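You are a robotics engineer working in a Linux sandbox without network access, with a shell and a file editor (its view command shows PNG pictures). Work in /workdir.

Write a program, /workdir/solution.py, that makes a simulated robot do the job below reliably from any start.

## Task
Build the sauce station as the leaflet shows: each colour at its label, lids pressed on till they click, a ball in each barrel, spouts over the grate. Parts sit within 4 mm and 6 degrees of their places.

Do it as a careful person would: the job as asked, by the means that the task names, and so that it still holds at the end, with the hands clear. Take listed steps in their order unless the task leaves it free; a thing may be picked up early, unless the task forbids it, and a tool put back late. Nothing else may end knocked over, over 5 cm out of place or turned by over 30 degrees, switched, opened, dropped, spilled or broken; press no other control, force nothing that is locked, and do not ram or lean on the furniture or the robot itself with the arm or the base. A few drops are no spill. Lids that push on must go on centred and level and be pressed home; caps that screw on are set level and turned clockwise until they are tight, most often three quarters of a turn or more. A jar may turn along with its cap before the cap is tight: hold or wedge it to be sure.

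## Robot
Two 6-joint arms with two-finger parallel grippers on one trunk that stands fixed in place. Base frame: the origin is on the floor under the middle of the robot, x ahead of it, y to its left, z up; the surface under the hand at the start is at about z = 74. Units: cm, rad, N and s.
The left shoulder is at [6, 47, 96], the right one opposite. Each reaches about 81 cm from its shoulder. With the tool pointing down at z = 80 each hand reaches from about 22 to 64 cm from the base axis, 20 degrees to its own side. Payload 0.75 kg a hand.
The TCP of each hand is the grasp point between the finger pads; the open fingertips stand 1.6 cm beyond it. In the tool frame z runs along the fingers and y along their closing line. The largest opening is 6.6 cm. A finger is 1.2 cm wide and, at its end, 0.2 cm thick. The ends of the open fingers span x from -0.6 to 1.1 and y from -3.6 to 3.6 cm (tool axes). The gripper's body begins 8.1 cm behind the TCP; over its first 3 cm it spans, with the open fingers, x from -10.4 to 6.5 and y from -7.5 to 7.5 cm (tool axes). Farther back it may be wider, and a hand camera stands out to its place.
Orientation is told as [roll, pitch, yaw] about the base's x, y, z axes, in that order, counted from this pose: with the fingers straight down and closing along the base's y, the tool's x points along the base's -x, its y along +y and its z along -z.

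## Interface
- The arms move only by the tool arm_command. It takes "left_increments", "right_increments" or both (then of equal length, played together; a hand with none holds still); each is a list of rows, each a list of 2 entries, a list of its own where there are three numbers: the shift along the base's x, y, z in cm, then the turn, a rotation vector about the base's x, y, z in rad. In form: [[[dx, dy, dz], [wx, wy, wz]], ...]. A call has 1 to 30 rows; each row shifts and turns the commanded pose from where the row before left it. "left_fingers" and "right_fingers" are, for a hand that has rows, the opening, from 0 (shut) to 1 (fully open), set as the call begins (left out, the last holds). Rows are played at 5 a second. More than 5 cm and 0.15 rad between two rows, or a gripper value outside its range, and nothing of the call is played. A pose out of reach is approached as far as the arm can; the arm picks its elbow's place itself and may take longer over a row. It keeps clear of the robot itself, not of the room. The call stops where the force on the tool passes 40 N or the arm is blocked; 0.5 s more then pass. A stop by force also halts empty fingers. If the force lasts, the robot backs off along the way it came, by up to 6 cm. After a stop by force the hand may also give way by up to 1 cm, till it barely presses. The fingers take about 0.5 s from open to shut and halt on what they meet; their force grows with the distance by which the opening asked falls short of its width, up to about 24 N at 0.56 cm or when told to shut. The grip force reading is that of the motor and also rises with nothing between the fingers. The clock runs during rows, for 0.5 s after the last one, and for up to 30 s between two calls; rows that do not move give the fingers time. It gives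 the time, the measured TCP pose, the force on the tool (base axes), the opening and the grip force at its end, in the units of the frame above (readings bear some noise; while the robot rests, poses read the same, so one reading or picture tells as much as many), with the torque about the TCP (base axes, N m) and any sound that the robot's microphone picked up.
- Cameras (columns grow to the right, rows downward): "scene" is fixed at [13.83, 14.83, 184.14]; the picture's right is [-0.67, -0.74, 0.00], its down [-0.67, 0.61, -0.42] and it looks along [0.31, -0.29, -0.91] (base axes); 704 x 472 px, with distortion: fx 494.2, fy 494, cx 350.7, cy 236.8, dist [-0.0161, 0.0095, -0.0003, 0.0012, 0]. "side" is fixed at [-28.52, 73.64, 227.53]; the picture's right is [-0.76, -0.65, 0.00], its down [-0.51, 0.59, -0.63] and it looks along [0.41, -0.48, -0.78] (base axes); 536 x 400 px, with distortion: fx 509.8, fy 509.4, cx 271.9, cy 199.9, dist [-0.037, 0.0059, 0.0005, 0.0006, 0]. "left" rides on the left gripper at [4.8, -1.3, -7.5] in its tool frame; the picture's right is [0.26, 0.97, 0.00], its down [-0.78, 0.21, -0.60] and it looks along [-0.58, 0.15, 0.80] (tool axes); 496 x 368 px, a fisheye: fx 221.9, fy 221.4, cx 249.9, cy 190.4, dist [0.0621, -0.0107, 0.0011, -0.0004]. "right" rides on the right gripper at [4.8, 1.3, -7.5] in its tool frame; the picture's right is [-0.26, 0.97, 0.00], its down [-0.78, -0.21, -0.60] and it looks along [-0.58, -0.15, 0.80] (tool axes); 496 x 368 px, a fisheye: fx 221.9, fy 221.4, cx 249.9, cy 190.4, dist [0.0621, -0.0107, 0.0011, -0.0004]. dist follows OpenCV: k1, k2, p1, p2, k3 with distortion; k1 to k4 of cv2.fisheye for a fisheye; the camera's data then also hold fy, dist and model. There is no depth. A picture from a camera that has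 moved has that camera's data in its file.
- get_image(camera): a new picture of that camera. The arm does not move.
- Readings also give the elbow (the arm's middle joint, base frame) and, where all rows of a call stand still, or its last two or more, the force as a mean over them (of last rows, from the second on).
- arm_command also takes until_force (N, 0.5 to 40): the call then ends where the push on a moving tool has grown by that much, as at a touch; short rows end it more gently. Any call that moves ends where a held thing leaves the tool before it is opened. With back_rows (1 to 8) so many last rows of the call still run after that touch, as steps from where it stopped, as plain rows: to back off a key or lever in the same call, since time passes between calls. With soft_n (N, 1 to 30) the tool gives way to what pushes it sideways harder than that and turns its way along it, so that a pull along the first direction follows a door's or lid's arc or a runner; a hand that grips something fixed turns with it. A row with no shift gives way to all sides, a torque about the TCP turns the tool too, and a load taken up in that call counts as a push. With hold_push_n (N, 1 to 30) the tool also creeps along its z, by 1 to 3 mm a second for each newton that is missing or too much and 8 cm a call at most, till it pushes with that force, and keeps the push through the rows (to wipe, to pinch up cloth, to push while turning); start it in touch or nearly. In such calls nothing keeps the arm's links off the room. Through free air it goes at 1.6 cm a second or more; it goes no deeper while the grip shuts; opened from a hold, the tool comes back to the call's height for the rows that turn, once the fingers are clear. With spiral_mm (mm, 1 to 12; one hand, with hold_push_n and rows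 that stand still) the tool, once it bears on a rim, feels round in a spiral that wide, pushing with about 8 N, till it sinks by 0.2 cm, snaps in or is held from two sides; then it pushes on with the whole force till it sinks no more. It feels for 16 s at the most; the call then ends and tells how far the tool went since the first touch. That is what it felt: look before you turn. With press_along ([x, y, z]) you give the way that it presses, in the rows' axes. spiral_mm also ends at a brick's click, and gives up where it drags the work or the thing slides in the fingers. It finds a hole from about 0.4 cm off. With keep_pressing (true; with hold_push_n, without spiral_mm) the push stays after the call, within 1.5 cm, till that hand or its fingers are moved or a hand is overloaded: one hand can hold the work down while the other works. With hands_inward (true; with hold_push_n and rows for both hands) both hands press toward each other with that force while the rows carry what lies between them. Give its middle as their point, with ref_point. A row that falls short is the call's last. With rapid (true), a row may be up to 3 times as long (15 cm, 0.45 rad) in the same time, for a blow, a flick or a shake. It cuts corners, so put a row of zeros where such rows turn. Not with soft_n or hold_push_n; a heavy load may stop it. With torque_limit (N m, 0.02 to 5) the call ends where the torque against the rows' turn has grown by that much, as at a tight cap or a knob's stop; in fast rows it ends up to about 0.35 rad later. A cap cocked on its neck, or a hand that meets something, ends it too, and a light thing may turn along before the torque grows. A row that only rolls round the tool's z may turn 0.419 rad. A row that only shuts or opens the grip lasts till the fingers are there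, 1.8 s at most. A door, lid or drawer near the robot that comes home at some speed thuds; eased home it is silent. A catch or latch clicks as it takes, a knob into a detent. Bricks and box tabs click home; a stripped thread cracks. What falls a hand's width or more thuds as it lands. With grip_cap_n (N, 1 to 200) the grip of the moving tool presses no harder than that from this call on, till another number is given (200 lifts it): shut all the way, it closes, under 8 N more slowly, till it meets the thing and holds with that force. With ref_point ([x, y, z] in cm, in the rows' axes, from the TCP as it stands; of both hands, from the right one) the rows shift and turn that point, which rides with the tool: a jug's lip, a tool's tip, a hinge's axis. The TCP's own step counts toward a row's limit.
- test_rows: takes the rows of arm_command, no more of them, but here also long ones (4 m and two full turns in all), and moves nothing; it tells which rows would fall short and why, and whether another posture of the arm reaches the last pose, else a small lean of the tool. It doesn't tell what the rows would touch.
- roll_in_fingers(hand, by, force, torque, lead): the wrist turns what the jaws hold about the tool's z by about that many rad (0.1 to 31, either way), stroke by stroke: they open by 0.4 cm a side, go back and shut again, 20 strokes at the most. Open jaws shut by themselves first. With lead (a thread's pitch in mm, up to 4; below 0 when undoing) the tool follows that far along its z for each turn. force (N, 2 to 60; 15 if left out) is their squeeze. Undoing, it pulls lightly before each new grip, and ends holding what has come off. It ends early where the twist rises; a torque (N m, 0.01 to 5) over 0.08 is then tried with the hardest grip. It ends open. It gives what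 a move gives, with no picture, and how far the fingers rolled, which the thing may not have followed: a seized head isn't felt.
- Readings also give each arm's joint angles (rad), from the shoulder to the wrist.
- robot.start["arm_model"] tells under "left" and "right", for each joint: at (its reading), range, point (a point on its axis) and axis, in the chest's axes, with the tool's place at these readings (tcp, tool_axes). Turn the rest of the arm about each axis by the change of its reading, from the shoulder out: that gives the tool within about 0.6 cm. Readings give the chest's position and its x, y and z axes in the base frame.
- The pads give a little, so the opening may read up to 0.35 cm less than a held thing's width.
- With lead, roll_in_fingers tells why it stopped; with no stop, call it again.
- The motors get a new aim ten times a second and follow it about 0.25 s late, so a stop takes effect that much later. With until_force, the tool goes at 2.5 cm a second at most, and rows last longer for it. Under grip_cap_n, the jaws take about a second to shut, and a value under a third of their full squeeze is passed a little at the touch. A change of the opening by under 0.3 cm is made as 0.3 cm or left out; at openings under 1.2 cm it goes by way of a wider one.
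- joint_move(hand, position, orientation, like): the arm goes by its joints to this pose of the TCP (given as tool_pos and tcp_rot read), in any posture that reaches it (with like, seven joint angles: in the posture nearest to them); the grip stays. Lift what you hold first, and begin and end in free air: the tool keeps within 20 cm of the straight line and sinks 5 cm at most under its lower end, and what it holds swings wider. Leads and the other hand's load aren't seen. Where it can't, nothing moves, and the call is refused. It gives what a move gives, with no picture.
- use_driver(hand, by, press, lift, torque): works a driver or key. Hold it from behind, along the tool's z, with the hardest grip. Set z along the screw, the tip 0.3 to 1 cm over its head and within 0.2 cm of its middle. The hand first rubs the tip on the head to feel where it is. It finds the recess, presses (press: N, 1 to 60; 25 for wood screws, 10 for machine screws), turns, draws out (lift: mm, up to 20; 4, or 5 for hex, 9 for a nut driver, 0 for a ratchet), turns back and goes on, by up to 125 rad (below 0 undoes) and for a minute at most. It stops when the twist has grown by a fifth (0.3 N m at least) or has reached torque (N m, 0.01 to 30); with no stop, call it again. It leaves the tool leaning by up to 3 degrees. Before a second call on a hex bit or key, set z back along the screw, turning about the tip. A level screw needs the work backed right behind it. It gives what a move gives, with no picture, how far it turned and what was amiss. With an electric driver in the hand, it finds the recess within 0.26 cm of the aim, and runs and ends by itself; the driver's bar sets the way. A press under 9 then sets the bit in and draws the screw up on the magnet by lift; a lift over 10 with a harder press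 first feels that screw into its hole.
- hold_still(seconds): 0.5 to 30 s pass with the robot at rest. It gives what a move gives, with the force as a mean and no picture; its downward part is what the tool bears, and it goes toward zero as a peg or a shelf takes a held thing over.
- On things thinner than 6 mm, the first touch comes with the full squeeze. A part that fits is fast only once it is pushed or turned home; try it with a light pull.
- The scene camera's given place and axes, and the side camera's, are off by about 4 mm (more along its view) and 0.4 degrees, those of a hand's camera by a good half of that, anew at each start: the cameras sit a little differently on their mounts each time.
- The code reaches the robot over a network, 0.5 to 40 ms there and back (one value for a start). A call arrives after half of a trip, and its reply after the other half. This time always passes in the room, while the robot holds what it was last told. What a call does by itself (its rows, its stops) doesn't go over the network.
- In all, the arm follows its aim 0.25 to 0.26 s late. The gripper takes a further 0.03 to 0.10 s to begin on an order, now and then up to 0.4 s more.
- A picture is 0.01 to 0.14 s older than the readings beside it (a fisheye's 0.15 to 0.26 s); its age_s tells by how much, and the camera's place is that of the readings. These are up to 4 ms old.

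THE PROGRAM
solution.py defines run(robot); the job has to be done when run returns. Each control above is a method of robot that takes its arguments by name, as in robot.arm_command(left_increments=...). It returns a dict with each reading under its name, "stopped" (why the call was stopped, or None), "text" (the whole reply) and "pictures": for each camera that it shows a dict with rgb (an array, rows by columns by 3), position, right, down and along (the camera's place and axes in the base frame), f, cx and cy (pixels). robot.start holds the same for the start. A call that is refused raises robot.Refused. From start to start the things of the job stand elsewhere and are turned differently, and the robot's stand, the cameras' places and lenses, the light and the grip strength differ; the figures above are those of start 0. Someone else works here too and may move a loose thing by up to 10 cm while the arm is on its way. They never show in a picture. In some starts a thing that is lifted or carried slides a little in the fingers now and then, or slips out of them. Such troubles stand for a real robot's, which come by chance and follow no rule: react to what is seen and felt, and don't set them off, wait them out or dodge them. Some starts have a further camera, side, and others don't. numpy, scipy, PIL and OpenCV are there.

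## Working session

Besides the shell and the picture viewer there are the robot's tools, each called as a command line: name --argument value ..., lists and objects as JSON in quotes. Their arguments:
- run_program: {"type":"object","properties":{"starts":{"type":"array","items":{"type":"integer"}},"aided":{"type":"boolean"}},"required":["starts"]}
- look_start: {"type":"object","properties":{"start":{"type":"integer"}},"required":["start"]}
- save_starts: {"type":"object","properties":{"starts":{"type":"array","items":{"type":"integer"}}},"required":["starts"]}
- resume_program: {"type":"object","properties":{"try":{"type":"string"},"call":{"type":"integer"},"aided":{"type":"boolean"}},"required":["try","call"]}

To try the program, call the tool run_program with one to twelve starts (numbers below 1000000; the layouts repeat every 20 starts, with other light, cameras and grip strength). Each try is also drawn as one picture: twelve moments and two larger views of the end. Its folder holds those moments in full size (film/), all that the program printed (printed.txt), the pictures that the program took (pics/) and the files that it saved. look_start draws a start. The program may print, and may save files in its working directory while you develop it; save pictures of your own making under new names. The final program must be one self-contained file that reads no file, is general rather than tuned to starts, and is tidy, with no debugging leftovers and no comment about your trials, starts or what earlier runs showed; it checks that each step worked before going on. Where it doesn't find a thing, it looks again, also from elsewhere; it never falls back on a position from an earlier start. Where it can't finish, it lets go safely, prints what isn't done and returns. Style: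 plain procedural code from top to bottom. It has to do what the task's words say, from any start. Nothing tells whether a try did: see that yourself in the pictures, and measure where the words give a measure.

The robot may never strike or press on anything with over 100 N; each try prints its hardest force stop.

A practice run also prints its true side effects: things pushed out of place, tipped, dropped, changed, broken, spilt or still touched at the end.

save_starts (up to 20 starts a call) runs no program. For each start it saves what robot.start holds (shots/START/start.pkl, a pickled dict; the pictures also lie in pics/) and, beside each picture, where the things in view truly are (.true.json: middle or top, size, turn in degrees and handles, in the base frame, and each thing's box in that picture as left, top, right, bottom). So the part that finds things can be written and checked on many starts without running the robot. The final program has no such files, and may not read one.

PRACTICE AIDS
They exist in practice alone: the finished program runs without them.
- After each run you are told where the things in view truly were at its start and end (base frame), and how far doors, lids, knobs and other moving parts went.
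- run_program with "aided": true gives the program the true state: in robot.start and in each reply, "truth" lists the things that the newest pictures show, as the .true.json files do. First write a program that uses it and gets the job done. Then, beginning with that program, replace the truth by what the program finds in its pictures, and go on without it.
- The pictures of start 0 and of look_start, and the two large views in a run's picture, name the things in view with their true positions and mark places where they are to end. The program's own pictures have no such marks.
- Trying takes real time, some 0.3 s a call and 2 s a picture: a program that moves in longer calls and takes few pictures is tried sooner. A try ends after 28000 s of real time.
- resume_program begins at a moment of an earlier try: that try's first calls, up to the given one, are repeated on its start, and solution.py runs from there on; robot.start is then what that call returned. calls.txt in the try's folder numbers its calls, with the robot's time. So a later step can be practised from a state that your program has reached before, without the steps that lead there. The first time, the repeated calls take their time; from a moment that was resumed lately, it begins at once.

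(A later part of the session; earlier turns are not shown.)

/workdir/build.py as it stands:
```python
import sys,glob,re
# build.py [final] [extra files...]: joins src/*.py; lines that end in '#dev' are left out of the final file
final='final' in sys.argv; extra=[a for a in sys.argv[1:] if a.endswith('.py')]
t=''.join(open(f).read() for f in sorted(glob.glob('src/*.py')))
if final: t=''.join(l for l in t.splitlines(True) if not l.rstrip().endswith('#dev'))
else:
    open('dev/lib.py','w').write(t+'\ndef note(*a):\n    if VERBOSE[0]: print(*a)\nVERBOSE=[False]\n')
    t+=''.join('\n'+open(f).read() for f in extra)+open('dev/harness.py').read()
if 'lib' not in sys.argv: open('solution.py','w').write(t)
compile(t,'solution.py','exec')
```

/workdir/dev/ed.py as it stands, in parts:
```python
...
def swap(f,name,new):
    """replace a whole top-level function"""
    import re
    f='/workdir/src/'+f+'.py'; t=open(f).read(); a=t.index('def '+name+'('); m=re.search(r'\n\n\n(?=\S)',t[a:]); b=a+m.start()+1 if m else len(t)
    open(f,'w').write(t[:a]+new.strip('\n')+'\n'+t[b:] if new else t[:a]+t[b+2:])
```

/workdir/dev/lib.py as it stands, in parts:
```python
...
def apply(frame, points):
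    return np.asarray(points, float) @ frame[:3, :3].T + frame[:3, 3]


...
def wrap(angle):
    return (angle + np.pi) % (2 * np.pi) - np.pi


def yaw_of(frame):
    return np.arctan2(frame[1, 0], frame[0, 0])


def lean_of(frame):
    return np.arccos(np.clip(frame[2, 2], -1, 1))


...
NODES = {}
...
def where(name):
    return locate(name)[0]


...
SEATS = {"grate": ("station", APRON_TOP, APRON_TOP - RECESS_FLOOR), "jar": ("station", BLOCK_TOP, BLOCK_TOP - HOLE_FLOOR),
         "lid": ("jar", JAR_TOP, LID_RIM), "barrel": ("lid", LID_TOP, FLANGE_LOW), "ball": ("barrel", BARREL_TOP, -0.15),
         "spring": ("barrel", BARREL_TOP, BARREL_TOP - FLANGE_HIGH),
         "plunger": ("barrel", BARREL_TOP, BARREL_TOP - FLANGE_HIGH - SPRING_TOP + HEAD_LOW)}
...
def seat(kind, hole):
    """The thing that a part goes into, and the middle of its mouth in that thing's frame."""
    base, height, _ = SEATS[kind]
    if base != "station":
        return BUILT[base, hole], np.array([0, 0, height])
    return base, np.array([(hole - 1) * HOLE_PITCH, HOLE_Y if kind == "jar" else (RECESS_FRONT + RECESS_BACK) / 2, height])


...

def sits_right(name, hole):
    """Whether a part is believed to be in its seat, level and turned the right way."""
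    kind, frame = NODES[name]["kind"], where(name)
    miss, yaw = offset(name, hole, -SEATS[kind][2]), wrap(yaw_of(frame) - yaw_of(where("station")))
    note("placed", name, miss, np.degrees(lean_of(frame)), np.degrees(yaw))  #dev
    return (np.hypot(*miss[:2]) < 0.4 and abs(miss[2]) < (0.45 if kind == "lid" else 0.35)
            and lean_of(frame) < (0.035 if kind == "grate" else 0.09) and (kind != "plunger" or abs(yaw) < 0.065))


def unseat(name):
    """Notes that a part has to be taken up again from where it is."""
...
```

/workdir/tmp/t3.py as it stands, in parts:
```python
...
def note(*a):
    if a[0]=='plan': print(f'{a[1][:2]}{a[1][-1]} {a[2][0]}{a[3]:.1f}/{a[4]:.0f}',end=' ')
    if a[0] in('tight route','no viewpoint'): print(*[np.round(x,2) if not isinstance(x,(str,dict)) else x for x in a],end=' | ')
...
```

```bash
cd /workdir; cat src/h_slide.py; cat dev/x_slide.py dev/harness.py
```

```text
# ---------------------------------------------------------------- sliding the station within reach of both arms

# Places on the table are complex numbers here, and the station's turn is a unit complex number.
HOLES = np.array([(hole - 1) * HOLE_PITCH + 1j * HOLE_Y for hole in range(3)])
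OUTLINE = np.array([x + 1j * y for x in np.linspace(-BLOCK_X, BLOCK_X, 5) for y in (APRON_FRONT, BLOCK_BACK)])
BALANCE, FRICTION_RADIUS = 2j, 11.0
PEG, PEG_DEPTH, PEG_PLAY, PEG_REACH = np.array([0.3, 0, 0.3]), 1.2, 1.7, 66.0


def flat(name):
    frame = where(name)
    return complex(*frame[:2, 3]), np.exp(1j * yaw_of(frame))


def reach_of(hand, places):
    return abs(places - complex(*SHOULDER[hand][:2]))


def dragged(place, turn, peg, shift):
    """Where the station gets to when a point of it is drawn a short way."""
    lever = turn * (peg - BALANCE)
    after = turn * np.exp(1j * (lever.conj() * shift).imag / (FRICTION_RADIUS ** 2 + abs(lever) ** 2))
    return place + (turn - after) * peg + shift, after


def room_round(place, turn):
    """How far the station is from the trays, and from the table's near edge, which runs just before them."""
    points, room, edge = place[:, None] + turn[:, None] * OUTLINE, 99.0, 99.0
    for tray, left, right, near, far in (("jar tray", -JAR_TRAY_X, JAR_TRAY_X, JAR_TRAY_NEAR, JAR_TRAY_FAR),
                                         ("pump tray", PUMP_TRAY_LEFT, PUMP_TRAY_RIGHT, PUMP_TRAY_NEAR, PUMP_TRAY_FAR)):
        origin, axis = flat(tray)
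        local = (points - origin) / axis
        room = np.minimum(room, np.max([left - local.real, local.real - right, near - local.imag, local.imag - far], 0).min(1))
        edge = min(edge, (origin + axis * ((left + right) / 2 + 1j * near)).real - 1.5)
    return room, points.real.min(1) - edge


def awkwardness(place, turn):
    """How badly a place of the station suits the work of both arms."""
    holes = place[:, None] + turn[:, None] * HOLES
    room, edge = room_round(place, turn)
    excess = [reach_of("left", holes).max(1) - 68.5, reach_of("right", holes).max(1) - 65.5,
              0.25 * (abs(np.angle(turn * np.exp(0.75j), deg=True)) - 40), 1.5 * (0.5 - room), -1.5 * edge]
    return sum(np.hypot(np.maximum(part, 0), 1.5) - 1.5 for part in excess)


def plan_strokes(failed):
    """The first of the strokes that best bring the station into reach, as (hole, shift); None if none pays."""
    place, turn = (np.array([part]) for part in flat("station"))
    spent, first, best = np.zeros(1), None, (awkwardness(place, turn)[0], None)
    least_room = min(0.6, room_round(place, turn)[0][0] - 0.2)
    ways = np.exp(2j * np.pi * np.arange(20) / 20)
    for _ in range(6):
        source, hole, way = (part.ravel() for part in np.meshgrid(range(len(place)), range(3), ways))
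        place, turn, spent, ends = place[source], turn[source], spent[source] + 0.7, []
        usable = {hand: reach_of(hand, place + turn * HOLES[hole]) < PEG_REACH for hand in HANDS}
        for length in range(1, 15):
            for spot, direction in failed:
                spent = spent + 0.7 * (abs(place + turn * HOLES[hole] - spot) < 5) * ((way / direction).real > 0.85)
            place, turn = dragged(place, turn, HOLES[hole], way)
            room, edge = room_round(place, turn)
            for hand in HANDS:
                usable[hand] &= (reach_of(hand, place + turn * HOLES[hole]) < PEG_REACH) & (room > least_room) & (edge > -3.5)
            keep = usable["left"] | usable["right"]
            if length in (2, 3, 5, 7, 10, 14):
                stroke = np.c_[hole, length * way] if first is None else first[source]
                ends.append((place[keep], turn[keep], spent[keep] + 0.03 * length, stroke[keep]))
        place, turn, spent, first = (np.concatenate(part) for part in zip(*ends))
        if not len(place):
            break
        cost = spent + awkwardness(place, turn)
        order = np.argsort(cost)
        cells = np.c_[np.round(place[order] / 2), np.round(np.angle(turn[order]) / 0.12)]
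        order = order[np.sort(np.unique(np.c_[cells.real, cells.imag], axis=0, return_index=True)[1])[:70]]
        if cost[order[0]] < best[0]:
            best = (cost[order[0]], (int(first[order[0], 0].real), first[order[0], 1]))
        place, turn, spent, first = place[order], turn[order], spent[order], first[order]
    return best[1]


def peg_posture(hand, point, way, lean):
    """The posture with the shut fingers at a point; as far as the arm's reach allows, their tips lean ahead along the way."""
    azimuth = bearing(hand, point)
    outward, aside, _ = np.clip(2 * spin(2, -azimuth) @ way, -1, 1)
    for tilt in np.arange(lean * (0.75 if outward > 0 else 0.45) * outward, 0.9, 0.02):
        turn = tool_turn(azimuth, tilt, lean * aside)
        joints = joints_for(hand, pose(point - turn @ PEG, turn))
        if joints is not None and joints[2] > JOINT_LOW[2] + 0.15:
            return joints
    raise Mishap("the station is out of reach")


def pull(robot, hand, start, way, lengths, lean):
    """Leads the fingers along a line; the soft joints' aims lead by a level pull that grows with what they fall short."""
    arm, force = ARMS[hand], 4 * way
    for length in lengths:
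        wanted = peg_posture(hand, start + length * way, way, lean)
        aim = wanted + joint_torques(hand, wanted, start + length * way, force) / STIFFNESS
        play(robot, hand, np.linspace(arm["aim"], aim - expected_lag(hand, wanted, np.sign(wanted - arm["joints"])), 7)[1:], rest=1)
        short = start + length * way - apply(where(hand), PEG)
        force = force + 3.5 * short * (1, 1, 0) * (length > PEG_PLAY)
        note("drag", length, short, force, arm["force"])  #dev
        if np.linalg.norm(force) > 24 or short[2] < -1.4:
            break
    play(robot, hand, np.linspace(arm["aim"], arm["joints"] - expected_lag(hand, arm["joints"], np.zeros(6)), 5)[1:])


def drag(robot, hand, hole, shift):
    """Puts the shut fingers into a hole of the station and draws it along."""
    inside = np.array([HOLES[hole].real, HOLES[hole].imag, BLOCK_TOP - PEG_DEPTH])
    start, way = apply(where("station"), inside), np.array([shift.real, shift.imag, 0]) / abs(shift)
    lengths = np.linspace(0, abs(shift) + PEG_PLAY, 3 + int(abs(shift) / 2))
    travel(robot, OTHER[hand], home(OTHER[hand]), FULL_WIDTH)
    for lean in (0.48, 0.3, 0):
        gaps = clearances(hand, [peg_posture(hand, start + length * way, way, lean) for length in lengths], 0)
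        room = min(gap.min() for name, gap in gaps.items() if name != "station")
        if room > 0.8:
            break
    expect(room > 0.2, "there is no room to slide the station")
    travel(robot, hand, peg_posture(hand, start + (0, 0, 9), way, lean), FULL_WIDTH)
    expect(shows(look(robot, hand), "station"), "the station is not where it was")
    start = apply(where("station"), inside)
    for lifts, width in (((8, 7, 6, 5.5, 5), 0), ((4, 3, 2, 1.2, 0.5, 0), None)):
        follow(robot, hand, [peg_posture(hand, start + (0, 0, lift), way, lean) for lift in lifts], width)
    with suppress(Mishap):
        pull(robot, hand, start, way, [*lengths[1:], lengths[-1]], lean)
    end = apply(where(hand), PEG)
    place, turn = flat("station")
    for _ in range(10):
        place, turn = dragged(place, turn, HOLES[hole], complex(*(end - start - PEG_PLAY * way)[:2]) / 10)
    put("station", "table", flat_pose(place.real, place.imag, 0, np.angle(turn)), spread(1.0, 0, 0, 5))
    note("dragged", hand, hole, np.round(shift, 1), lean, end - start - PEG_PLAY * way, np.round(place, 1), np.angle(turn, deg=True))  #dev
    follow(robot, hand, [peg_posture(hand, end - back * way + (0, 0, lift), way, lean)
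                         for back, lift in ((0.4, 0), (0.8, 0.3), (1.1, 1), (1.2, 2), (1.2, 3.5), (1.2, 5), (1.2, 6.5), (1.2, 8))], free=False)


def find_station(robot, hand):
    """Looks at the station from a hand and, where that does not show it, from the scene camera."""
    for eye in (hand, OTHER[hand], hand):
        view = show(robot, eye, apply(where("station"), [(0, 0, BLOCK_TOP)]), 0.9, 24)
        if view and not shows(view, "station") and search(view, "station", where("station")[:3, 3], 12, 0.42):
            observe(view)
        if view and shows(view, "station"):
            note("station", match(view, "station"), np.round(flat("station")[0], 1), np.angle(flat("station")[1], deg=True))  #dev
            return
        search(overview(robot), "station", where("station")[:3, 3], 20, 0.3)
    raise Mishap("the station cannot be found")


def bring_station_near(robot):
    """Slides the station stroke by stroke, and shuns the strokes that got it nowhere."""
    failed = []
    find_station(robot, "right")
    for _ in range(30):
        stroke = plan_strokes(failed)
        if stroke is None:
            break
        (place, turn), (hole, shift) = flat("station"), stroke
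        spot = place + turn * HOLES[hole]
        hand = min(HANDS, key=lambda hand: reach_of(hand, spot + np.array([0, shift])).max())
        try:
            drag(robot, hand, hole, shift)
        except Mishap as mishap:
            note("MISHAP", mishap)  #dev
            rise(robot, hand, 6)
            unsettle("station")
        find_station(robot, hand)
        place, turn = flat("station")
        if abs(place + turn * HOLES[hole] - spot) < min(0.5 * abs(shift), 2.5):
            note("failed stroke")  #dev
            failed.append((place + turn * HOLES[hole], shift / abs(shift)))
    note("slid", awkwardness(*(np.array([part]) for part in flat("station")))[0])  #dev
def run(robot):
    begin(robot.start)
    survey(robot)
    bring_station_near(robot)
    print(flat("station")[0], np.angle(flat("station")[1], deg=True), awkwardness(*(np.array([part]) for part in flat("station")))[0])
    for hand in HANDS:
        travel(robot, hand, home(hand), FULL_WIDTH)


# ================================================================ development only
import pickle as _pickle, time as _time, traceback as _tb, copy as _copy
LOG = []
_T0 = _time.time()
_main = run
_out = []
def _state():
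    return _copy.deepcopy(dict(NODES=NODES, ARMS=ARMS, FILTER={"cov": FILTER["cov"].astype(np.float32)}))
def note(*a):
    s = " ".join(np.array2string(np.asarray(x), precision=2, suppress_small=True, max_line_width=200) if isinstance(x, (np.ndarray, np.floating, float)) else str([None if y is None else round(float(y), 2) for y in x]) if isinstance(x, list) else str(x) for x in a)
    _out.append(f"[{_Proxy.calls}] {s}")
class _Proxy:
    calls = 0
    def __init__(self, robot): self._r = robot; self.start = robot.start; self.Refused = robot.Refused
    def __getattr__(self, name):
        f = getattr(self._r, name)
        def g(**kw):
            st = _state() if name == "get_image" else {h: _copy.deepcopy(ARMS[h]) for h in ARMS}
            r = f(**kw); _Proxy.calls += 1
            keep = {k: v for k, v in r.items() if k != "pictures"}
            if name == "get_image": keep["pictures"] = {c: {k: v for k, v in p.items() if k != "rgb"} for c, p in r["pictures"].items()}
            LOG.append(dict(call=_Proxy.calls, name=name, args=kw, reply=keep, state=st))
            if r.get("stopped"): note("STOPPED", r["stopped"])
            return r
        return g
def run(robot):
    np.set_printoptions(precision=2, suppress=True, linewidth=200)
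    try:
        _main(_Proxy(robot))
    except Exception:
        _out.append(_tb.format_exc()); print(_tb.format_exc()[-600:])
    _pickle.dump(dict(log=LOG, start={k: v for k, v in robot.start.items() if k != "pictures"}, end=_state()), open("log.pkl", "wb"))
    open("notes.txt", "w").write("\n".join(_out) + "\n")
    print("calls", _Proxy.calls, "real", round(_time.time() - _T0), "cpu", round(_time.process_time()))
```

```bash
cd /workdir; cat dev/ed.py; cat tmp/t3.py; cat dev/mock.py; ls runs | tail -5; ls runs/$(ls runs | tail -1); cat dev/n.sh
```

```text
def sub(f,a,b,n=1):
    f='/workdir/src/'+f+'.py' if '/' not in f else f
    t=open(f).read(); assert a in t,(f,a); assert n==0 or t.count(a)==n,(f,a,t.count(a)); open(f,'w').write(t.replace(a,b))
def swap(f,name,new):
    """replace a whole top-level function"""
    import re
    f='/workdir/src/'+f+'.py'; t=open(f).read(); a=t.index('def '+name+'('); m=re.search(r'\n\n\n(?=\S)',t[a:]); b=a+m.start()+1 if m else len(t)
    open(f,'w').write(t[:a]+new.strip('\n')+'\n'+t[b:] if new else t[:a]+t[b+2:])
from mock import *
install(); lib.survey=lambda r:look_(r,0); lib.bring_station_near=lambda r:True; b=lib.begin; lib.begin=lambda s:None
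def note(*a):
    if a[0]=='plan': print(f'{a[1][:2]}{a[1][-1]} {a[2][0]}{a[3]:.1f}/{a[4]:.0f}',end=' ')
    if a[0] in('tight route','no viewpoint'): print(*[np.round(x,2) if not isinstance(x,(str,dict)) else x for x in a],end=' | ')
lib.note=note
for a in sys.argv[1:]:
    a=eval(a); layout(*a); print(a)
    m=Mock(); m.start=None; t=time.time(); run(m); print(round(time.time()-t),STAT)
from tools import *
from scipy.spatial.transform import Rotation as Rot
# kinematic dry run: no pictures, exact motion; records the least clearance of each move
class Mock: pass
STAT={}
def follow_(robot,hand,path,width=None,free=True):
    if width is not None: ARMS[hand]['width']=width
    ARMS[hand]['joints']=path[-1]; ARMS[hand]['aim']=path[-1]; STAT['rows']=STAT.get('rows',0)+len(path); return True
def play_(robot,hand,aims,width=None,rest=2,**o):
    if width is not None: ARMS[hand]['width']=width
    if width==0:
        n=min((n for n in things() if is_loose(n)),key=lambda n:np.linalg.norm(apply(where(n),(0,0,GRIPS[NODES[n]['kind']][0]))-where(hand)[:3,3])); ARMS[hand]["width"]=GRIPS[NODES[n]["kind"]][2]-.12
    HEARD.extend(["snap","thud"])
def grip_(robot,hand,kind): ARMS[hand]['width']=GRIPS[kind][2]; return True
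def look_(robot,camera,names=None):
    STAT['pics']=STAT.get('pics',0)+1
    for n in things(): NODES[n]['sure']=True
    return {'report':{}}
def install():
    lib.follow=follow_; lib.play=play_; lib.genuine=lambda v,n:True; lib.sync=lambda r,h:None; lib.turn_to_fit=lambda v,n:False; lib.search=lambda *a:False; lib._Proxy=type('P',(),{'calls':0}); lib.look=look_; lib.match=lambda v,n:0.9; lib.review=lambda v:[]
def layout(s,station=None):
    st=pickle.load(open(f'/workdir/shots/{s}/start.pkl','rb')); begin(st); BUILT.clear(); STAT.clear()
    T=sum((json.load(open(f))['things'] for f in sorted(glob.glob(f'/workdir/shots/{s}/pics/000_*.true.json'))),[])
    T=list({(t['name'],tuple(t['centre'])):t for t in T}.values())
    g=lambda n:np.array(sorted([t['centre'] for t in T if n in t['name']],key=lambda c:-c[1]))
    t=[t for t in T if 'station' in t['name']][0]
    put('station','table',flat_pose(*(station[:2] if station else t['centre'][:2]),0,np.radians(station[2] if station else t['yaw'])),spread(.1,0,0,.3),'station')
    b=g('ball'); v=b[-1]-b[0]; put('jar tray','table',flat_pose(*b.mean(0)[:2],0,np.arctan2(v[1],v[0])),spread(.1,0,0,.3),'jar tray')
    b=g('barrel'); v=b[1]-b[0]; put('pump tray','table',flat_pose(*b[1][:2],0,np.arctan2(v[1],v[0])),spread(.1,0,0,.3),'pump tray')
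    lay_out_kit()
    for h in HANDS: ARMS[h]['joints']=home(h); ARMS[h]['aim']=home(h); ARMS[h]['width']=6.6
    for k in('jar','lid','plunger','label'):
        for i,c in enumerate(COLOURS.values()): HUES[f'{k} {i}']=[np.array(c)]
011_start83
011_start89
011_start95
011_start99
012_start83
calls.txt
film
film.png
log.pkl
notes.txt
pics
printed.txt
solution.py
#!/bin/bash
# n.sh START from to [regex]: notes between two calls
d=$(ls -d /workdir/runs/*_start$1 | tail -1)
awk -v a=$2 -v b=$3 -F'[][]' '/^\[/{c=$2+0} c>=a&&c<=b' $d/notes.txt | grep -E "${4:-.}" | sed -E 's/([0-9]\.[0-9]{2})[0-9]+/\1/g; s/ +/ /g; s/\[ /[/g' | cut -c1-150 | tr '\n' ';' | sed 's/;\[/ [/g'; echo
```

```bash
cd /workdir; grep -h "placed grate" runs/*/*/notes.txt 2>/dev/null | head -30; ls runs/* | head -60
```

```text
runs/002_start0:
calls.txt
film
film.png
log.pkl
pics
printed.txt
solution.py

runs/003_start0:
calls.txt
film
film.png
fr.pkl
pics
printed.txt
solution.py

runs/003_start1:
calls.txt
film
film.png
fr.pkl
pics
printed.txt
solution.py

runs/004_start0:
calls.txt
film
film.png
log.pkl
pics
printed.txt
solution.py

runs/004_start1:
calls.txt
film
film.png
log.pkl
pics
printed.txt
solution.py

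runs/005_start1:
calls.txt
film
film.png
fr.pkl
log.pkl
pics
printed.txt
solution.py

runs/006_start1:
calls.txt
film
film.png
log.pkl
```

```bash
cd /workdir; for d in runs/009* runs/010* runs/011* runs/012*; do echo $d $(grep -h -E "placed grate|inspect grate" $d/notes.txt | head -3 | tr '\n' ' '); done 2>/dev/null
cat > tmp/e1.py <<'EOF'
import sys; sys.path.insert(0,'dev')
from ed import *
swap('i_job','sits_right','''
def sits_right(name, hole):
    """Whether a part is believed to be in its seat, level and turned the right way."""
    kind, frame = NODES[name]["kind"], where(name)
    base, mouth = seat(kind, hole)
    miss, yaw = frame[:3, 3] - apply(where(base), mouth - (0, 0, SEATS[kind][2])), wrap(yaw_of(frame) - yaw_of(where("station")))
    note("placed", name, miss, np.degrees(lean_of(frame)), np.degrees(yaw))  #dev
    return (np.hypot(*miss[:2]) < 0.4 and abs(miss[2]) < (0.45 if kind == "lid" else 0.35)
            and lean_of(frame) < 0.09 and (kind != "plunger" or abs(yaw) < 0.065))
''')
EOF
python tmp/e1.py; python build.py; ./py tmp/t3.py "(3,(45,-3,-6))" "(1,)"
```

```text
runs/009_start38 [61] placed grate [0.5101966261863708, 0.6950734853744507] [-0.18 -0.11 -0.16] 0.61
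runs/009_start58 [49] placed grate [0.6175161600112915, 0.6250688433647156] [ 0.02 -0.16 0.58] 0.85
runs/010_start60 [140] placed grate [0.83, 0.79] [-0.03 -0.14 0.17] 0.73 -179.91
runs/010_start67 [277] placed grate [0.74, 0.84] [ 0.07 -0.15 0.14] 0.79 -179.96
runs/010_start74 [128] placed grate [0.7, 0.79] [ 0.09 -0.12 0.1 ] 0.33 -0.04
runs/010_start78 [67] placed grate [0.74, 0.66] [ 0.1 -0.2 0.15] 0.9 -0.98
runs/011_start81 [91] placed grate [0.78, 0.83] [-0.03 -0.21 -0.02] 0.31 -179.98
runs/011_start82 [269] placed grate [0.83, 0.85] [ 0.15 -0.21 -0.01] 1.25 -179.78
runs/011_start83 [161] placed grate [0.92, 0.8] [ 0.06 -0.11 -0.13] 0.69 0.2
runs/011_start89 [281] placed grate [0.85, 0.77] [-0.02 -0.15 -0.08] 1.04 -0.37
runs/011_start95 [286] placed grate [0.75, 0.69] [ 0.07 -0.13 0.01] 1.42 -179.21
runs/011_start99 [205] placed grate [0.91, 0.81] [ 0.02 -0.23 0.05] 0.45 -0.
runs/012_start83
(3, (45, -3, -6))
gre r11.8/5 tight route right -0.18 [2.42 1.64] {} | ja2 l3.4/35 ja1 l3.2/20 ja0 l3.0/25 li2 l7.0/35 li1 l6.3/15 li0 l6.6/10 ba0 r4.3/40 ba1 r3.7/25 ba2 r3.3/15 ba0 l4.2/0 ba1 l3.8/0 ba2 l3.4/0 sp0 r2.3/35 sp1 r2.1/20 sp2 r1.8/5 pl2 r7.4/45 pl1 r4.4/30 pl0 r3.8/20 23 {'pics': 225, 'rows': 2306}
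(1,)
gre r11.6/5 ja2 l4.5/50 ja1 l3.4/30 ja0 l3.0/20 li2 l8.1/45 li1 l7.1/25 li0 l6.6/10 ba0 r4.2/35 ba1 r3.4/20 ba2 r3.1/5 ba2 l4.6/0 ba1 l4.1/0 ba0 l3.6/0 sp0 r2.3/30 sp1 r2.1/15 sp2 r1.7/0 pl0 r6.3/55 pl1 r4.6/25 pl2 r3.7/15 24 {'pics': 225, 'rows': 2522}
```

run_program --starts '[115,109,103,102,107,113]' --aided true

```text
start 115: the program ran to its end; ended at 1509 s after 744 calls; force stops 0; side effects: none; picture: runs/013_start115/film.png
truly, at the start (base frame, cm): sauce station middle [50.1, -3.6, 77.3], turned 161.0 degrees; brown sauce jar middle [57.6, 17.4, 79.4], turned -86.0 degrees; pump barrel middle [43.9, -25.6, 80.4], turned -92.0 degrees; valve ball middle [37.5, 31.5, 75.2], turned -86.0 degrees; pump spring middle [36.4, -25.9, 76.6], turned -92.0 degrees; brown plunger middle [54.0, -39.2, 79.1], turned -92.0 degrees; yellow sauce jar middle [56.3, 34.7, 79.4], turned -86.0 degrees; pump barrel middle [43.6, -32.2, 80.4], turned -92.0 degrees; valve ball middle [38.0, 24.6, 75.2], turned -86.0 degrees; pump spring middle [36.1, -32.2, 76.6], turned -92.0 degrees; yellow plunger middle [54.5, -26.0, 79.1], turned -92.0 degrees; red sauce jar middle [56.9, 26.0, 79.4], turned -86.0 degrees; pump barrel middle [43.4, -38.8, 80.4], turned -92.0 degrees; valve ball middle [38.5, 17.6, 75.2], turned -86.0 degrees; pump spring middle [35.9, -38.6, 76.6], turned -92.0 degrees; red plunger middle [54.2, -32.6, 79.1], turned -92.0 degrees
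truly, at the end (base frame, cm): sauce station middle [39.5, -4.2, 77.3], turned -84.0 degrees; brown sauce jar middle [41.9, 4.7, 80.2], turned -112.0 degrees; pump barrel middle [42.6, -3.8, 82.4], turned -73.0 degrees; valve ball middle [42.7, -3.9, 79.9], turned -109.0 degrees; pump spring middle [36.3, -25.4, 76.6], turned -92.0 degrees; brown plunger middle [53.9, -38.8, 79.0], turned -93.0 degrees; yellow sauce jar middle [42.7, -3.9, 80.2], turned -124.0 degrees; pump barrel middle [41.8, 4.8, 82.4], turned -84.0 degrees; valve ball middle [42.5, -3.8, 78.4], turned -112.0 degrees; pump spring middle [36.1, -31.8, 76.6], turned -92.0 degrees; yellow plunger middle [54.4, -25.6, 79.0], turned -92.0 degrees; red sauce jar middle [43.6, -12.4, 80.2], turned -73.0 degrees; pump barrel middle [43.6, -12.3, 82.4], turned -62.0 degrees; valve ball middle [43.6, -12.3, 78.4], turned -112.0 degrees; pump spring middle [35.8, -38.1, 76.6], turned -92.0 degrees; red plunger middle [54.2, -32.0, 79.0], turned -95.0 degrees
mishap 516 ball 1 the ball is not in its seat
mishap 573 ball 1 the ball cannot be found
mishap 595 ball 1 the ball cannot be found
mishap 616 ball 1 the ball cannot be found
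mishap 628 ball 1 the ball cannot be found
mishap 643 ball 1 the ball cannot be found
mishap 658 ball 1 the ball cannot be found
mishap 670 ball 1 the ball cannot be found
mishap 685 ball 1 the ball cannot be found
mishap 706 ball 1 the ball cannot be found
mishap 718 ball 1 the ball cannot be found
mishap 730 ball 1 the ball cannot be found
mishap 742 ball 1 the ball cannot be found
Not done: the ball cannot be found
calls 744 real 865 cpu 164

start 109: the program ran to its end; ended at 1466 s after 851 calls; force stops 0; side effects: none; picture: runs/013_start109/film.png
truly, at the start (base frame, cm): sauce station middle [41.9, -14.2, 77.3], turned 166.0 degrees; brown sauce jar middle [51.0, 6.3, 79.4], turned -95.0 degrees; pump barrel middle [40.0, -33.1, 80.4], turned -90.0 degrees; valve ball middle [33.3, 23.5, 75.2], turned -95.0 degrees; pump spring middle [32.5, -33.6, 76.6], turned -90.0 degrees; brown plunger middle [50.6, -46.4, 79.1], turned -90.0 degrees; yellow sauce jar middle [52.4, 23.7, 79.4], turned -95.0 degrees; pump barrel middle [40.0, -39.7, 80.4], turned -90.0 degrees; valve ball middle [32.7, 16.5, 75.2], turned -95.0 degrees; pump spring middle [32.5, -40.0, 76.6], turned -90.0 degrees; yellow plunger middle [50.7, -33.2, 79.1], turned -90.0 degrees; red sauce jar middle [51.7, 15.0, 79.4], turned -95.0 degrees; pump barrel middle [36.9, -46.0, 80.4], turned -93.0 degrees; valve ball middle [32.2, 9.5, 75.2], turned -95.0 degrees; pump spring middle [32.4, -46.4, 76.6], turned -90.0 degrees; red plunger middle [50.6, -39.8, 79.1], turned -90.0 degrees
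truly, at the end (base frame, cm): sauce station middle [41.1, -8.7, 77.3], turned -3.0 degrees; brown sauce jar middle [32.7, -5.1, 80.2], turned -113.0 degrees; pump barrel middle [32.7, -5.0, 82.5], turned -53.0 degrees; pump spring middle [49.9, -5.9, 89.0], turned -121.0 degrees; brown plunger middle [32.6, -8.0, 88.5], turned -4.0 degrees; yellow sauce jar middle [41.3, -5.6, 80.2], turned -133.0 degrees; pump barrel middle [49.9, -5.9, 82.5], turned -86.0 degrees; pump spring middle [41.4, -5.6, 88.9], turned -68.0 degrees; yellow plunger middle [41.2, -8.6, 88.4], turned -3.0 degrees; red sauce jar middle [49.9, -5.9, 80.2], turned -73.0 degrees; pump barrel middle [41.3, -5.6, 82.4], turned -45.0 degrees; pump spring middle [32.7, -5.0, 89.0], turned -31.0 degrees; red plunger middle [49.8, -9.0, 88.5], turned -3.0 degrees; drip grate middle [40.7, -13.3, 76.1], turned -2.0 degrees; brown pump lid middle [32.7, -5.1, 85.5], turned 84.0 degrees; yellow pump lid middle [41.3, -5.6, 85.4], turned 87.0 degrees
mishap 751 plunger 1 the plunger does not go in
calls 851 real 917 cpu 138

start 103: the program ran to its end; ended at 1374 s after 802 calls; force stops 0; side effects: none; picture: runs/013_start103/film.png
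truly, at the start (base frame, cm): sauce station middle [53.5, -4.0, 77.3], turned 84.0 degrees; brown sauce jar middle [60.5, 18.5, 79.4], turned -90.0 degrees; pump barrel middle [44.9, -24.5, 80.4], turned -90.0 degrees; valve ball middle [41.5, 34.2, 75.2], turned -90.0 degrees; pump spring middle [37.4, -25.0, 76.6], turned -90.0 degrees; brown plunger middle [55.6, -37.6, 79.1], turned -90.0 degrees; yellow sauce jar middle [60.5, 35.9, 79.4], turned -90.0 degrees; pump barrel middle [45.0, -31.1, 80.4], turned -90.0 degrees; valve ball middle [41.5, 27.2, 75.2], turned -90.0 degrees; pump spring middle [37.5, -31.4, 76.6], turned -90.0 degrees; yellow plunger middle [55.6, -24.4, 79.1], turned -90.0 degrees; red sauce jar middle [60.5, 27.2, 79.4], turned -90.0 degrees; pump barrel middle [45.0, -37.7, 80.4], turned -90.0 degrees; valve ball middle [41.5, 20.2, 75.2], turned -90.0 degrees; pump spring middle [37.5, -37.8, 76.6], turned -90.0 degrees; red plunger middle [55.6, -31.0, 79.1], turned -90.0 degrees
truly, at the end (base frame, cm): sauce station middle [45.5, -5.4, 77.3], turned -3.0 degrees; brown sauce jar middle [37.1, -1.8, 80.2], turned -122.0 degrees; pump barrel middle [37.1, -1.9, 82.4], turned -61.0 degrees; valve ball middle [45.7, -2.3, 78.4], turned -125.0 degrees; pump spring middle [54.3, -2.6, 88.9], turned -139.0 degrees; brown plunger middle [37.0, -4.9, 88.4], turned -2.0 degrees; yellow sauce jar middle [45.7, -2.3, 80.2], turned -133.0 degrees; pump barrel middle [45.8, -2.3, 82.4], turned -62.0 degrees; valve ball middle [37.1, -2.0, 78.4], turned -123.0 degrees; pump spring middle [45.7, -2.3, 88.9], turned -110.0 degrees; yellow plunger middle [45.5, -5.3, 88.4], turned -3.0 degrees; red sauce jar middle [54.3, -2.7, 80.2],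 turned -63.0 degrees; pump barrel middle [54.3, -2.6, 82.4], turned -91.0 degrees; valve ball middle [54.2, -2.7, 78.4], turned -101.0 degrees; pump spring middle [37.1, -1.8, 88.9], turned -50.0 degrees; red plunger middle [54.1, -5.7, 88.4], turned -4.0 degrees
calls 802 real 842 cpu 121

start 102: the program ran to its end; ended at 1868 s after 848 calls; force stops 0; side effects: none; picture: runs/013_start102/film.png
truly, at the start (base frame, cm): sauce station middle [54.0, -8.5, 77.3], turned -150.0 degrees; brown sauce jar middle [58.8, 12.5, 79.4], turned -90.0 degrees; pump barrel middle [49.0, -27.3, 80.4], turned -92.0 degrees; valve ball middle [39.8, 28.2, 75.2], turned -90.0 degrees; pump spring middle [41.5, -27.5, 76.6], turned -92.0 degrees; brown plunger middle [59.2, -40.8, 79.1], turned -92.0 degrees; yellow sauce jar middle [58.8, 29.9, 79.4], turned -90.0 degrees; pump barrel middle [48.8, -33.9, 80.4], turned -92.0 degrees; valve ball middle [39.8, 21.2, 75.2], turned -90.0 degrees; pump spring middle [41.3, -33.9, 76.6], turned -92.0 degrees; yellow plunger middle [59.6, -27.7, 79.1], turned -92.0 degrees; red sauce jar middle [58.8, 21.2, 79.4], turned -90.0 degrees; pump barrel middle [48.5, -40.5, 80.4], turned -92.0 degrees; valve ball middle [39.8, 14.2, 75.2], turned -90.0 degrees; pump spring middle [41.1, -40.3, 76.6], turned -92.0 degrees; red plunger middle [59.4, -34.2, 79.1], turned -92.0 degrees
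truly, at the end (base frame, cm): sauce station middle [41.7, -6.8, 77.3], turned -91.0 degrees; brown sauce jar middle [45.1, 1.7, 80.2], turned -111.0 degrees; pump barrel middle [44.8, -15.4, 82.4], turned -79.0 degrees; pump spring middle [41.5, -27.4, 76.6], turned -91.0 degrees; brown plunger middle [59.2, -40.6, 79.0], turned -93.0 degrees; yellow sauce jar middle [45.0, -6.9, 80.2], turned -142.0 degrees; pump barrel middle [45.1, 1.7, 82.4], turned -82.0 degrees; pump spring middle [41.3, -33.8, 76.6], turned -92.0 degrees; yellow plunger middle [59.6, -27.5, 79.0], turned -92.0 degrees; red sauce jar middle [44.8, -15.4, 80.2], turned -148.0 degrees; pump barrel middle [45.0, -6.9, 82.4], turned -52.0 degrees; pump spring middle [41.1, -40.2, 76.6], turned -92.0 degrees; red plunger middle [59.4, -34.0, 79.0], turned -94.0 degrees; drip grate middle [37.3, -6.7, 76.1], turned 89.0 degrees; brown pump lid middle [45.1, 1.7, 85.4], turned 70.0 degrees; yellow pump lid middle [45.0, -6.9, 85.4], turned 109.0 degrees
mishap 196 jar 1 the jar does not go in
mishap 559 ball 2 the ball is not in its seat
mishap 588 ball 0 the ball is not in its seat
mishap 616 ball 0 the ball cannot be found
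mishap 644 ball 0 the ball cannot be found
mishap 672 ball 0 the ball cannot be found
mishap 700 ball 0 the ball cannot be found
mishap 728 ball 0 the ball cannot be found
mishap 756 ball 0 the ball cannot be found
mishap 760 ball 0 the ball is out of reach
mishap 789 ball 2 the ball cannot be found
mishap 817 ball 2 the ball cannot be found
mishap 845 ball 2 the ball cannot be found
Not done: the ball cannot be found
calls 848 real 1027 cpu 199

start 107: the program ran to its end; ended at 1364 s after 802 calls; force stops 0; side effects: none; picture: runs/013_start107/film.png
truly, at the start (base frame, cm): sauce station middle [50.2, -3.7, 77.3], turned 139.0 degrees; brown sauce jar middle [53.8, 17.5, 79.4], turned -90.0 degrees; pump barrel middle [46.1, -24.9, 80.4], turned -90.0 degrees; valve ball middle [34.8, 33.2, 75.2], turned -90.0 degrees; pump spring middle [38.6, -25.4, 76.6], turned -90.0 degrees; brown plunger middle [56.8, -38.0, 79.1], turned -90.0 degrees; yellow sauce jar middle [53.8, 34.9, 79.4], turned -90.0 degrees; pump barrel middle [46.1, -31.5, 80.4], turned -90.0 degrees; valve ball middle [34.8, 26.2, 75.2], turned -90.0 degrees; pump spring middle [38.6, -31.8, 76.6], turned -90.0 degrees; yellow plunger middle [56.7, -24.8, 79.1], turned -90.0 degrees; red sauce jar middle [53.8, 26.2, 79.4], turned -90.0 degrees; pump barrel middle [46.1, -38.1, 80.4], turned -90.0 degrees; valve ball middle [34.8, 19.2, 75.2], turned -90.0 degrees; pump spring middle [38.6, -38.2, 76.6], turned -90.0 degrees; red plunger middle [56.8, -31.4, 79.1], turned -90.0 degrees
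truly, at the end (base frame, cm): sauce station middle [36.5, -2.9, 77.3], turned -89.0 degrees; brown sauce jar middle [39.4, 5.8, 80.2], turned -108.0 degrees; pump barrel middle [39.8, -3.0, 82.4], turned -69.0 degrees; valve ball middle [39.4, 5.6, 78.4], turned -108.0 degrees; pump spring middle [39.5, 5.7, 88.9], turned -106.0 degrees; brown plunger middle [36.5, 5.7, 88.4], turned -89.0 degrees; yellow sauce jar middle [39.7, -2.9, 80.2], turned -129.0 degrees; pump barrel middle [39.5, 5.7, 82.4], turned -29.0 degrees; valve ball middle [39.8, -3.0, 78.4], turned -110.0 degrees; pump spring middle [39.8, -3.0, 88.9], turned -69.0 degrees; yellow plunger middle [36.7, -3.0, 88.4], turned -89.0 degrees; red sauce jar middle [39.9, -11.5, 80.2], turned -79.0 degrees; pump barrel middle [39.9, -11.5, 82.4], turned -51.0 degrees; valve ball middle [40.0, -11.6, 78.4], turned -59.0 degrees; pump spring middle [39.9, -11.5, 88.9], turned -65.0 degrees; red plunger middle [36.9, -11.6, 88.4], turned -89.0 degrees
calls 802 real 863 cpu 128

start 113: the program ran to its end; ended at 1965 s after 865 calls; force stops 0; side effects: none; picture: runs/013_start113/film.png
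truly, at the start (base frame, cm): sauce station middle [42.3, -17.1, 77.3], turned 167.0 degrees; brown sauce jar middle [50.5, 6.8, 79.4], turned -90.0 degrees; pump barrel middle [35.4, -36.2, 80.4], turned -86.0 degrees; valve ball middle [31.4, 22.4, 75.2], turned -90.0 degrees; pump spring middle [27.9, -37.3, 76.6], turned -86.0 degrees; brown plunger middle [47.0, -48.6, 79.1], turned -86.0 degrees; yellow sauce jar middle [50.4, 24.2, 79.4], turned -90.0 degrees; pump barrel middle [35.9, -42.8, 80.4], turned -86.0 degrees; valve ball middle [31.5, 15.4, 75.2], turned -90.0 degrees; pump spring middle [28.4, -43.7, 76.6], turned -86.0 degrees; yellow plunger middle [46.0, -35.4, 79.1], turned -86.0 degrees; red sauce jar middle [50.5, 15.5, 79.4], turned -90.0 degrees; pump barrel middle [36.4, -49.4, 80.4], turned -86.0 degrees; valve ball middle [31.5, 8.4, 75.2], turned -90.0 degrees; pump spring middle [28.9, -50.1, 76.6], turned -86.0 degrees; red plunger middle [46.5, -42.0, 79.1], turned -86.0 degrees
truly, at the end (base frame, cm): sauce station middle [39.5, -10.1, 77.3], turned -6.0 degrees; brown sauce jar middle [31.4, -6.1, 80.2], turned -117.0 degrees; pump barrel middle [40.0, -7.1, 82.4], turned -53.0 degrees; valve ball middle [31.3, -6.0, 78.4], turned -113.0 degrees; pump spring middle [27.7, -36.6, 76.6], turned -86.0 degrees; brown plunger middle [46.7, -47.8, 79.0], turned -90.0 degrees; yellow sauce jar middle [39.9, -7.1, 80.2], turned -136.0 degrees; pump barrel middle [31.3, -6.0, 82.4], turned -48.0 degrees; valve ball middle [48.4, -7.9, 78.4], turned -97.0 degrees; pump spring middle [28.2, -43.0, 76.6], turned -86.0 degrees; yellow plunger middle [45.7, -34.8, 79.0], turned -87.0 degrees; red sauce jar middle [48.5, -7.9, 80.2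], turned -67.0 degrees; pump barrel middle [48.4, -7.9, 82.4], turned -32.0 degrees; valve ball middle [39.9, -7.0, 78.4], turned -93.0 degrees; pump spring middle [28.7, -49.4, 76.6], turned -86.0 degrees; red plunger middle [46.2, -41.4, 79.0], turned -87.0 degrees
mishap 593 ball 0 the ball is not in its seat
mishap 621 ball 0 the ball cannot be found
mishap 649 ball 0 the ball cannot be found
mishap 677 ball 0 the ball cannot be found
mishap 697 ball 0 the ball is not where it was
mishap 729 ball 0 the ball cannot be found
mishap 761 ball 0 the ball cannot be found
mishap 793 ball 0 the ball cannot be found
mishap 825 ball 0 the ball cannot be found
mishap 845 ball 0 the ball is not where it was
mishap 854 ball 0 the ball is not where it was
mishap 861 ball 0 the ball is not where it was
Not done: the ball is not where it was
calls 865 real 1063 cpu 213
```

```bash
cd /workdir; for s in 115 109 103 102 107 113; do echo == $s; grep -E "ball in|lowered -0.15" runs/013_start$s/notes.txt | cut -c1-150; done; cat dev/heard.py; cat dev/calls.py
```

```text
== 115
[481] lowered -0.15 [-0.1  -0.06 -0.13] 0.39 0.58
[486] ball in thud [0.65, 0.6]
[511] lowered -0.15 [-0.02  0.07  0.03] 0.32 0.47
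[516] ball in  [0.69, 0.56]
[539] lowered -0.15 [-0.04 -0.1   0.18] 0.13 0.33
[544] ball in thud [0.69, 0.56]
== 109
[568] lowered -0.15 [ 0.   -0.06 -0.14] 0.21 0.56
[573] ball in thud [0.72, 0.54]
[593] lowered -0.15 [-0.01 -0.04 -0.02] 0.16 0.55
[598] ball in thud [0.72, 0.49]
[623] lowered -0.15 [-0.04 -0.08  0.32] 0.02 0.27
[628] ball in thud [0.68, 0.52]
== 103
[537] lowered -0.15 [-0.04 -0.02 -0.22] 0.21 0.43
[542] ball in thud [0.71, 0.52]
[568] lowered -0.15 [ 0.07  0.08 -0.03] 0.4 0.43
[573] ball in thud [0.73, 0.5]
[605] lowered -0.15 [-0.04  0.03 -0.24] 0.14 0.43
[610] ball in thud [0.78, 0.48]
== 102
[524] lowered -0.15 [0.1  0.01 0.01] 0.22 0.65
[529] ball in thud [0.73, 0.72]
[554] lowered -0.15 [ 0.12 -0.15  0.39] 0.83 0.3
[559] ball in  [0.74, 0.66]
[583] lowered -0.15 [ 0.02 -0.01  0.22] 0.16 0.69
[588] ball in  [0.66, 0.74]
== 107
[542] lowered -0.15 [-0.15 -0.07 -0.16] 0.08 0.74
[547] ball in thud [0.74, 0.71]
[580] lowered -0.15 [ 0.01  0.02 -0.08] 0.18 0.47
[585] ball in thud [0.67, 0.63]
[606] lowered -0.15 [-0.14  0.01 -0.14] 0.51 0.25
[611] ball in thud [0.78, 0.64]
== 113
[521] lowered -0.15 [0.11 0.01 0.09] 0.15 0.59
[526] ball in thud [0.69, 0.61]
[559] lowered -0.15 [-0.1   0.1   0.06] 0.04 0.48
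[564] ball in thud [0.65, 0.55]
[588] lowered -0.15 [ 0.14 -0.16  0.11] 0.48 0.37
[593] ball in  [0.7, 0.62]
from tools import *
for r in sys.argv[1:]:
    L=loadrun(r); print(r,[(e['call'],e['reply']['heard']) for e in L['log'] if e['reply'].get('heard')])
from tools import *
L=loadrun(sys.argv[1]); a,b=int(sys.argv[2]),int(sys.argv[3])
for e in L['log']:
    if a<=e['call']<=b:
        r=e['reply']
        if e['name']=='get_image':
            if len(sys.argv)>4: print(e['call'],'pic',[(t['centre'],t['tilt']) for t in r.get('truth',[]) if sys.argv[4] in t['name']])
            continue
        h='left' if 'left_increments' in e['args'] or e['args'].get('hand')=='left' else 'right'
        rows=np.array(e['args'].get(h+'_increments',[[[0,0,0],[0,0,0]]]))
        print(e['call'],e['name'][:5],h[0],len(rows),'sum',rows.sum(0)[0],'t',r['time'],'pos',r[h+'_tool_pos'],'q',np.delete(r[h+'_joint angles'],2),'F',np.round(r[h+'_force']).astype(int),'w',r[h+'_gripper_width'],r[h+'_finger_force'],(r['stopped'] or '')[:60],r['text'].split('heard')[1][:30] if 'heard' in r['text'] else '')
```

```bash
cd /workdir; ./py dev/heard.py 115 102 113; dev/n.sh 115 505 520; ./py dev/calls.py 115 506 518 ball; ./py dev/calls.py 113 584 595 ball
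```

```text
115 [(293, 'snap'), (327, 'snap'), (352, 'snap'), (482, 'thud'), (540, 'thud')]
102 [(325, 'snap'), (366, 'snap'), (400, 'snap'), (525, 'thud')]
113 [(306, 'snap'), (347, 'snap'), (369, 'snap'), (522, 'thud'), (560, 'thud')]
[509] align [0.03 0.01 -0.2 ] [-0.23 -0.14 -0.07] [0.72, 0.54] [0.76, 0.8] [511] lowered -0.15 [-0.02 0.07 0.03] 0.32 0.47 [516] ball in [0.69, 0.56] [516] MISHAP ball 1 the ball is not in its seat [518] plan ball 0 left 3.86 0.;
506 arm_c l 3 sum [-0.19  0.26 -3.24] t 886.9 pos [42.55, -3.74, 90.74] q [ 0.93  0.81  0.86  0.04  1.12 -0.01] F [1 0 1] w 1.33 33.2  
507 arm_c l 3 sum [ 0.08 -0.1   2.68] t 888.0 pos [42.53, -3.74, 90.77] q [ 0.93  0.81  0.86  0.04  1.12 -0.01] F [ 5 -8 -2] w 1.33 32.9  
508 pic [([37.4, 31.6, 75.2], 0), ([42.6, -3.9, 89.5], 21), ([43.6, -12.3, 78.4], 40)]
509 pic [([37.4, 31.6, 75.2], 0), ([42.6, -3.9, 89.5], 21), ([43.6, -12.3, 78.4], 40)]
510 arm_c l 3 sum [-0.04  0.03 -0.29] t 889.7 pos [42.49, -3.7, 90.7] q [ 0.93  0.81  0.87  0.04  1.12 -0.01] F [ 4 -7 -2] w 1.33 33.2  
511 pic [([37.4, 31.6, 75.2], 0), ([42.6, -3.8, 89.4], 21), ([43.6, -12.3, 78.4], 40)]
512 arm_c l 4 sum [0 0 0] t 891.5 pos [42.51, -3.67, 90.77] q [ 0.93  0.8   0.87  0.04  1.12 -0.01] F [ 3 -5 -3] w 2.35 0.0  
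513 arm_c l 7 sum [-0.08  0.03  1.96] t 893.5 pos [42.47, -3.73, 94.54] q [ 0.93  0.8   0.76  0.04  1.24 -0.01] F [-4  7 -1] w 2.35 0.1  
514 arm_c l 5 sum [-0.03  0.01  1.74] t 895.0 pos [42.51, -3.75, 96.59] q [ 0.93  0.81  0.67  0.04  1.32 -0.01] F [-10  14  -4] w 6.6 0.0  
515 pic [([37.4, 31.6, 75.2], 0), ([42.6, -3.8, 78.4], 21), ([43.6, -12.3, 78.4], 40)]
516 pic [([37.4, 31.6, 75.2], 0), ([42.6, -3.8, 78.4], 21), ([43.6, -12.3, 78.4], 40)]
517 arm_c l 6 sum [-0.14  0.15  3.  ] t 897.4 pos [42.4, -3.62, 99.53] q [ 0.93  0.83  0.52  0.04  1.44 -0.  ] F [-8 11 -4] w 6.6 0.0  
518 arm_c r 6 sum [ 0.04 -0.06  3.67] t 899.1 pos [40.61, -18.25, 98.84] q [ 0.47  0.1   1.83  0.69  0.92 -1.36] F [-1  1 -6] w 6.55 0.1  
584 arm_c l 3 sum [ 0.07 -0.17  0.05] t 1017.1 pos [31.12, -6.27, 90.73] q [ 1.12  0.77  0.91  0.03  1.27 -0.05] F [ 3 -6 -1] w 1.34 33.0  
585 pic [([31.3, -6.0, 89.6], 18), ([48.4, -7.9, 78.4], 26), ([39.9, -7.0, 78.4], 48)]
586 pic [([31.3, -6.0, 89.6], 18), ([48.4, -7.9, 78.4], 26), ([39.9, -7.0, 78.4], 48)]
587 arm_c l 4 sum [ 0.26  0.28 -2.72] t 1018.9 pos [31.26, -6.32, 90.38] q [ 1.12  0.77  0.91  0.03  1.26 -0.06] F [-3  4  1] w 1.34 32.9  
588 pic [([31.4, -6.1, 89.3], 18), ([48.4, -7.9, 78.4], 26), ([39.9, -7.0, 78.4], 48)]
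589 arm_c l 4 sum [0 0 0] t 1020.5 pos [31.2, -6.2, 90.2] q [ 1.12  0.78  0.91  0.03  1.27 -0.06] F [-8 15 -2] w 2.33 0.1  
590 arm_c l 7 sum [-0.06  0.08  6.56] t 1022.4 pos [31.31, -6.16, 94.03] q [ 1.11  0.77  0.8   0.03  1.39 -0.06] F [-1  1 -5] w 2.33 0.1  
591 arm_c l 5 sum [-0.03  0.04 -0.75] t 1024.0 pos [31.3, -6.1, 95.97] q [ 1.11  0.77  0.73  0.03  1.46 -0.06] F [-8 17 -4] w 6.6 0.1  
592 pic [([31.3, -6.0, 78.4], 31), ([48.4, -7.9, 78.4], 26), ([39.9, -7.0, 78.4], 48)]
593 pic [([31.3, -6.0, 78.4], 31), ([48.4, -7.9, 78.4], 26), ([39.9, -7.0, 78.4], 48)]
594 arm_c l 6 sum [-0.06  0.12  2.92] t 1026.2 pos [31.22, -6.0, 98.93] q [ 1.11  0.8   0.58  0.04  1.58 -0.06] F [-8 17 -6] w 6.6 0.1  
595 arm_c r 6 sum [0.14 0.06 3.44] t 1028.0 pos [28.19, -21.08, 98.82] q [ 0.64 -0.35  2.33  0.65  0.67 -1.05] F [ 0  0 -6] w 6.56 0.1  
```

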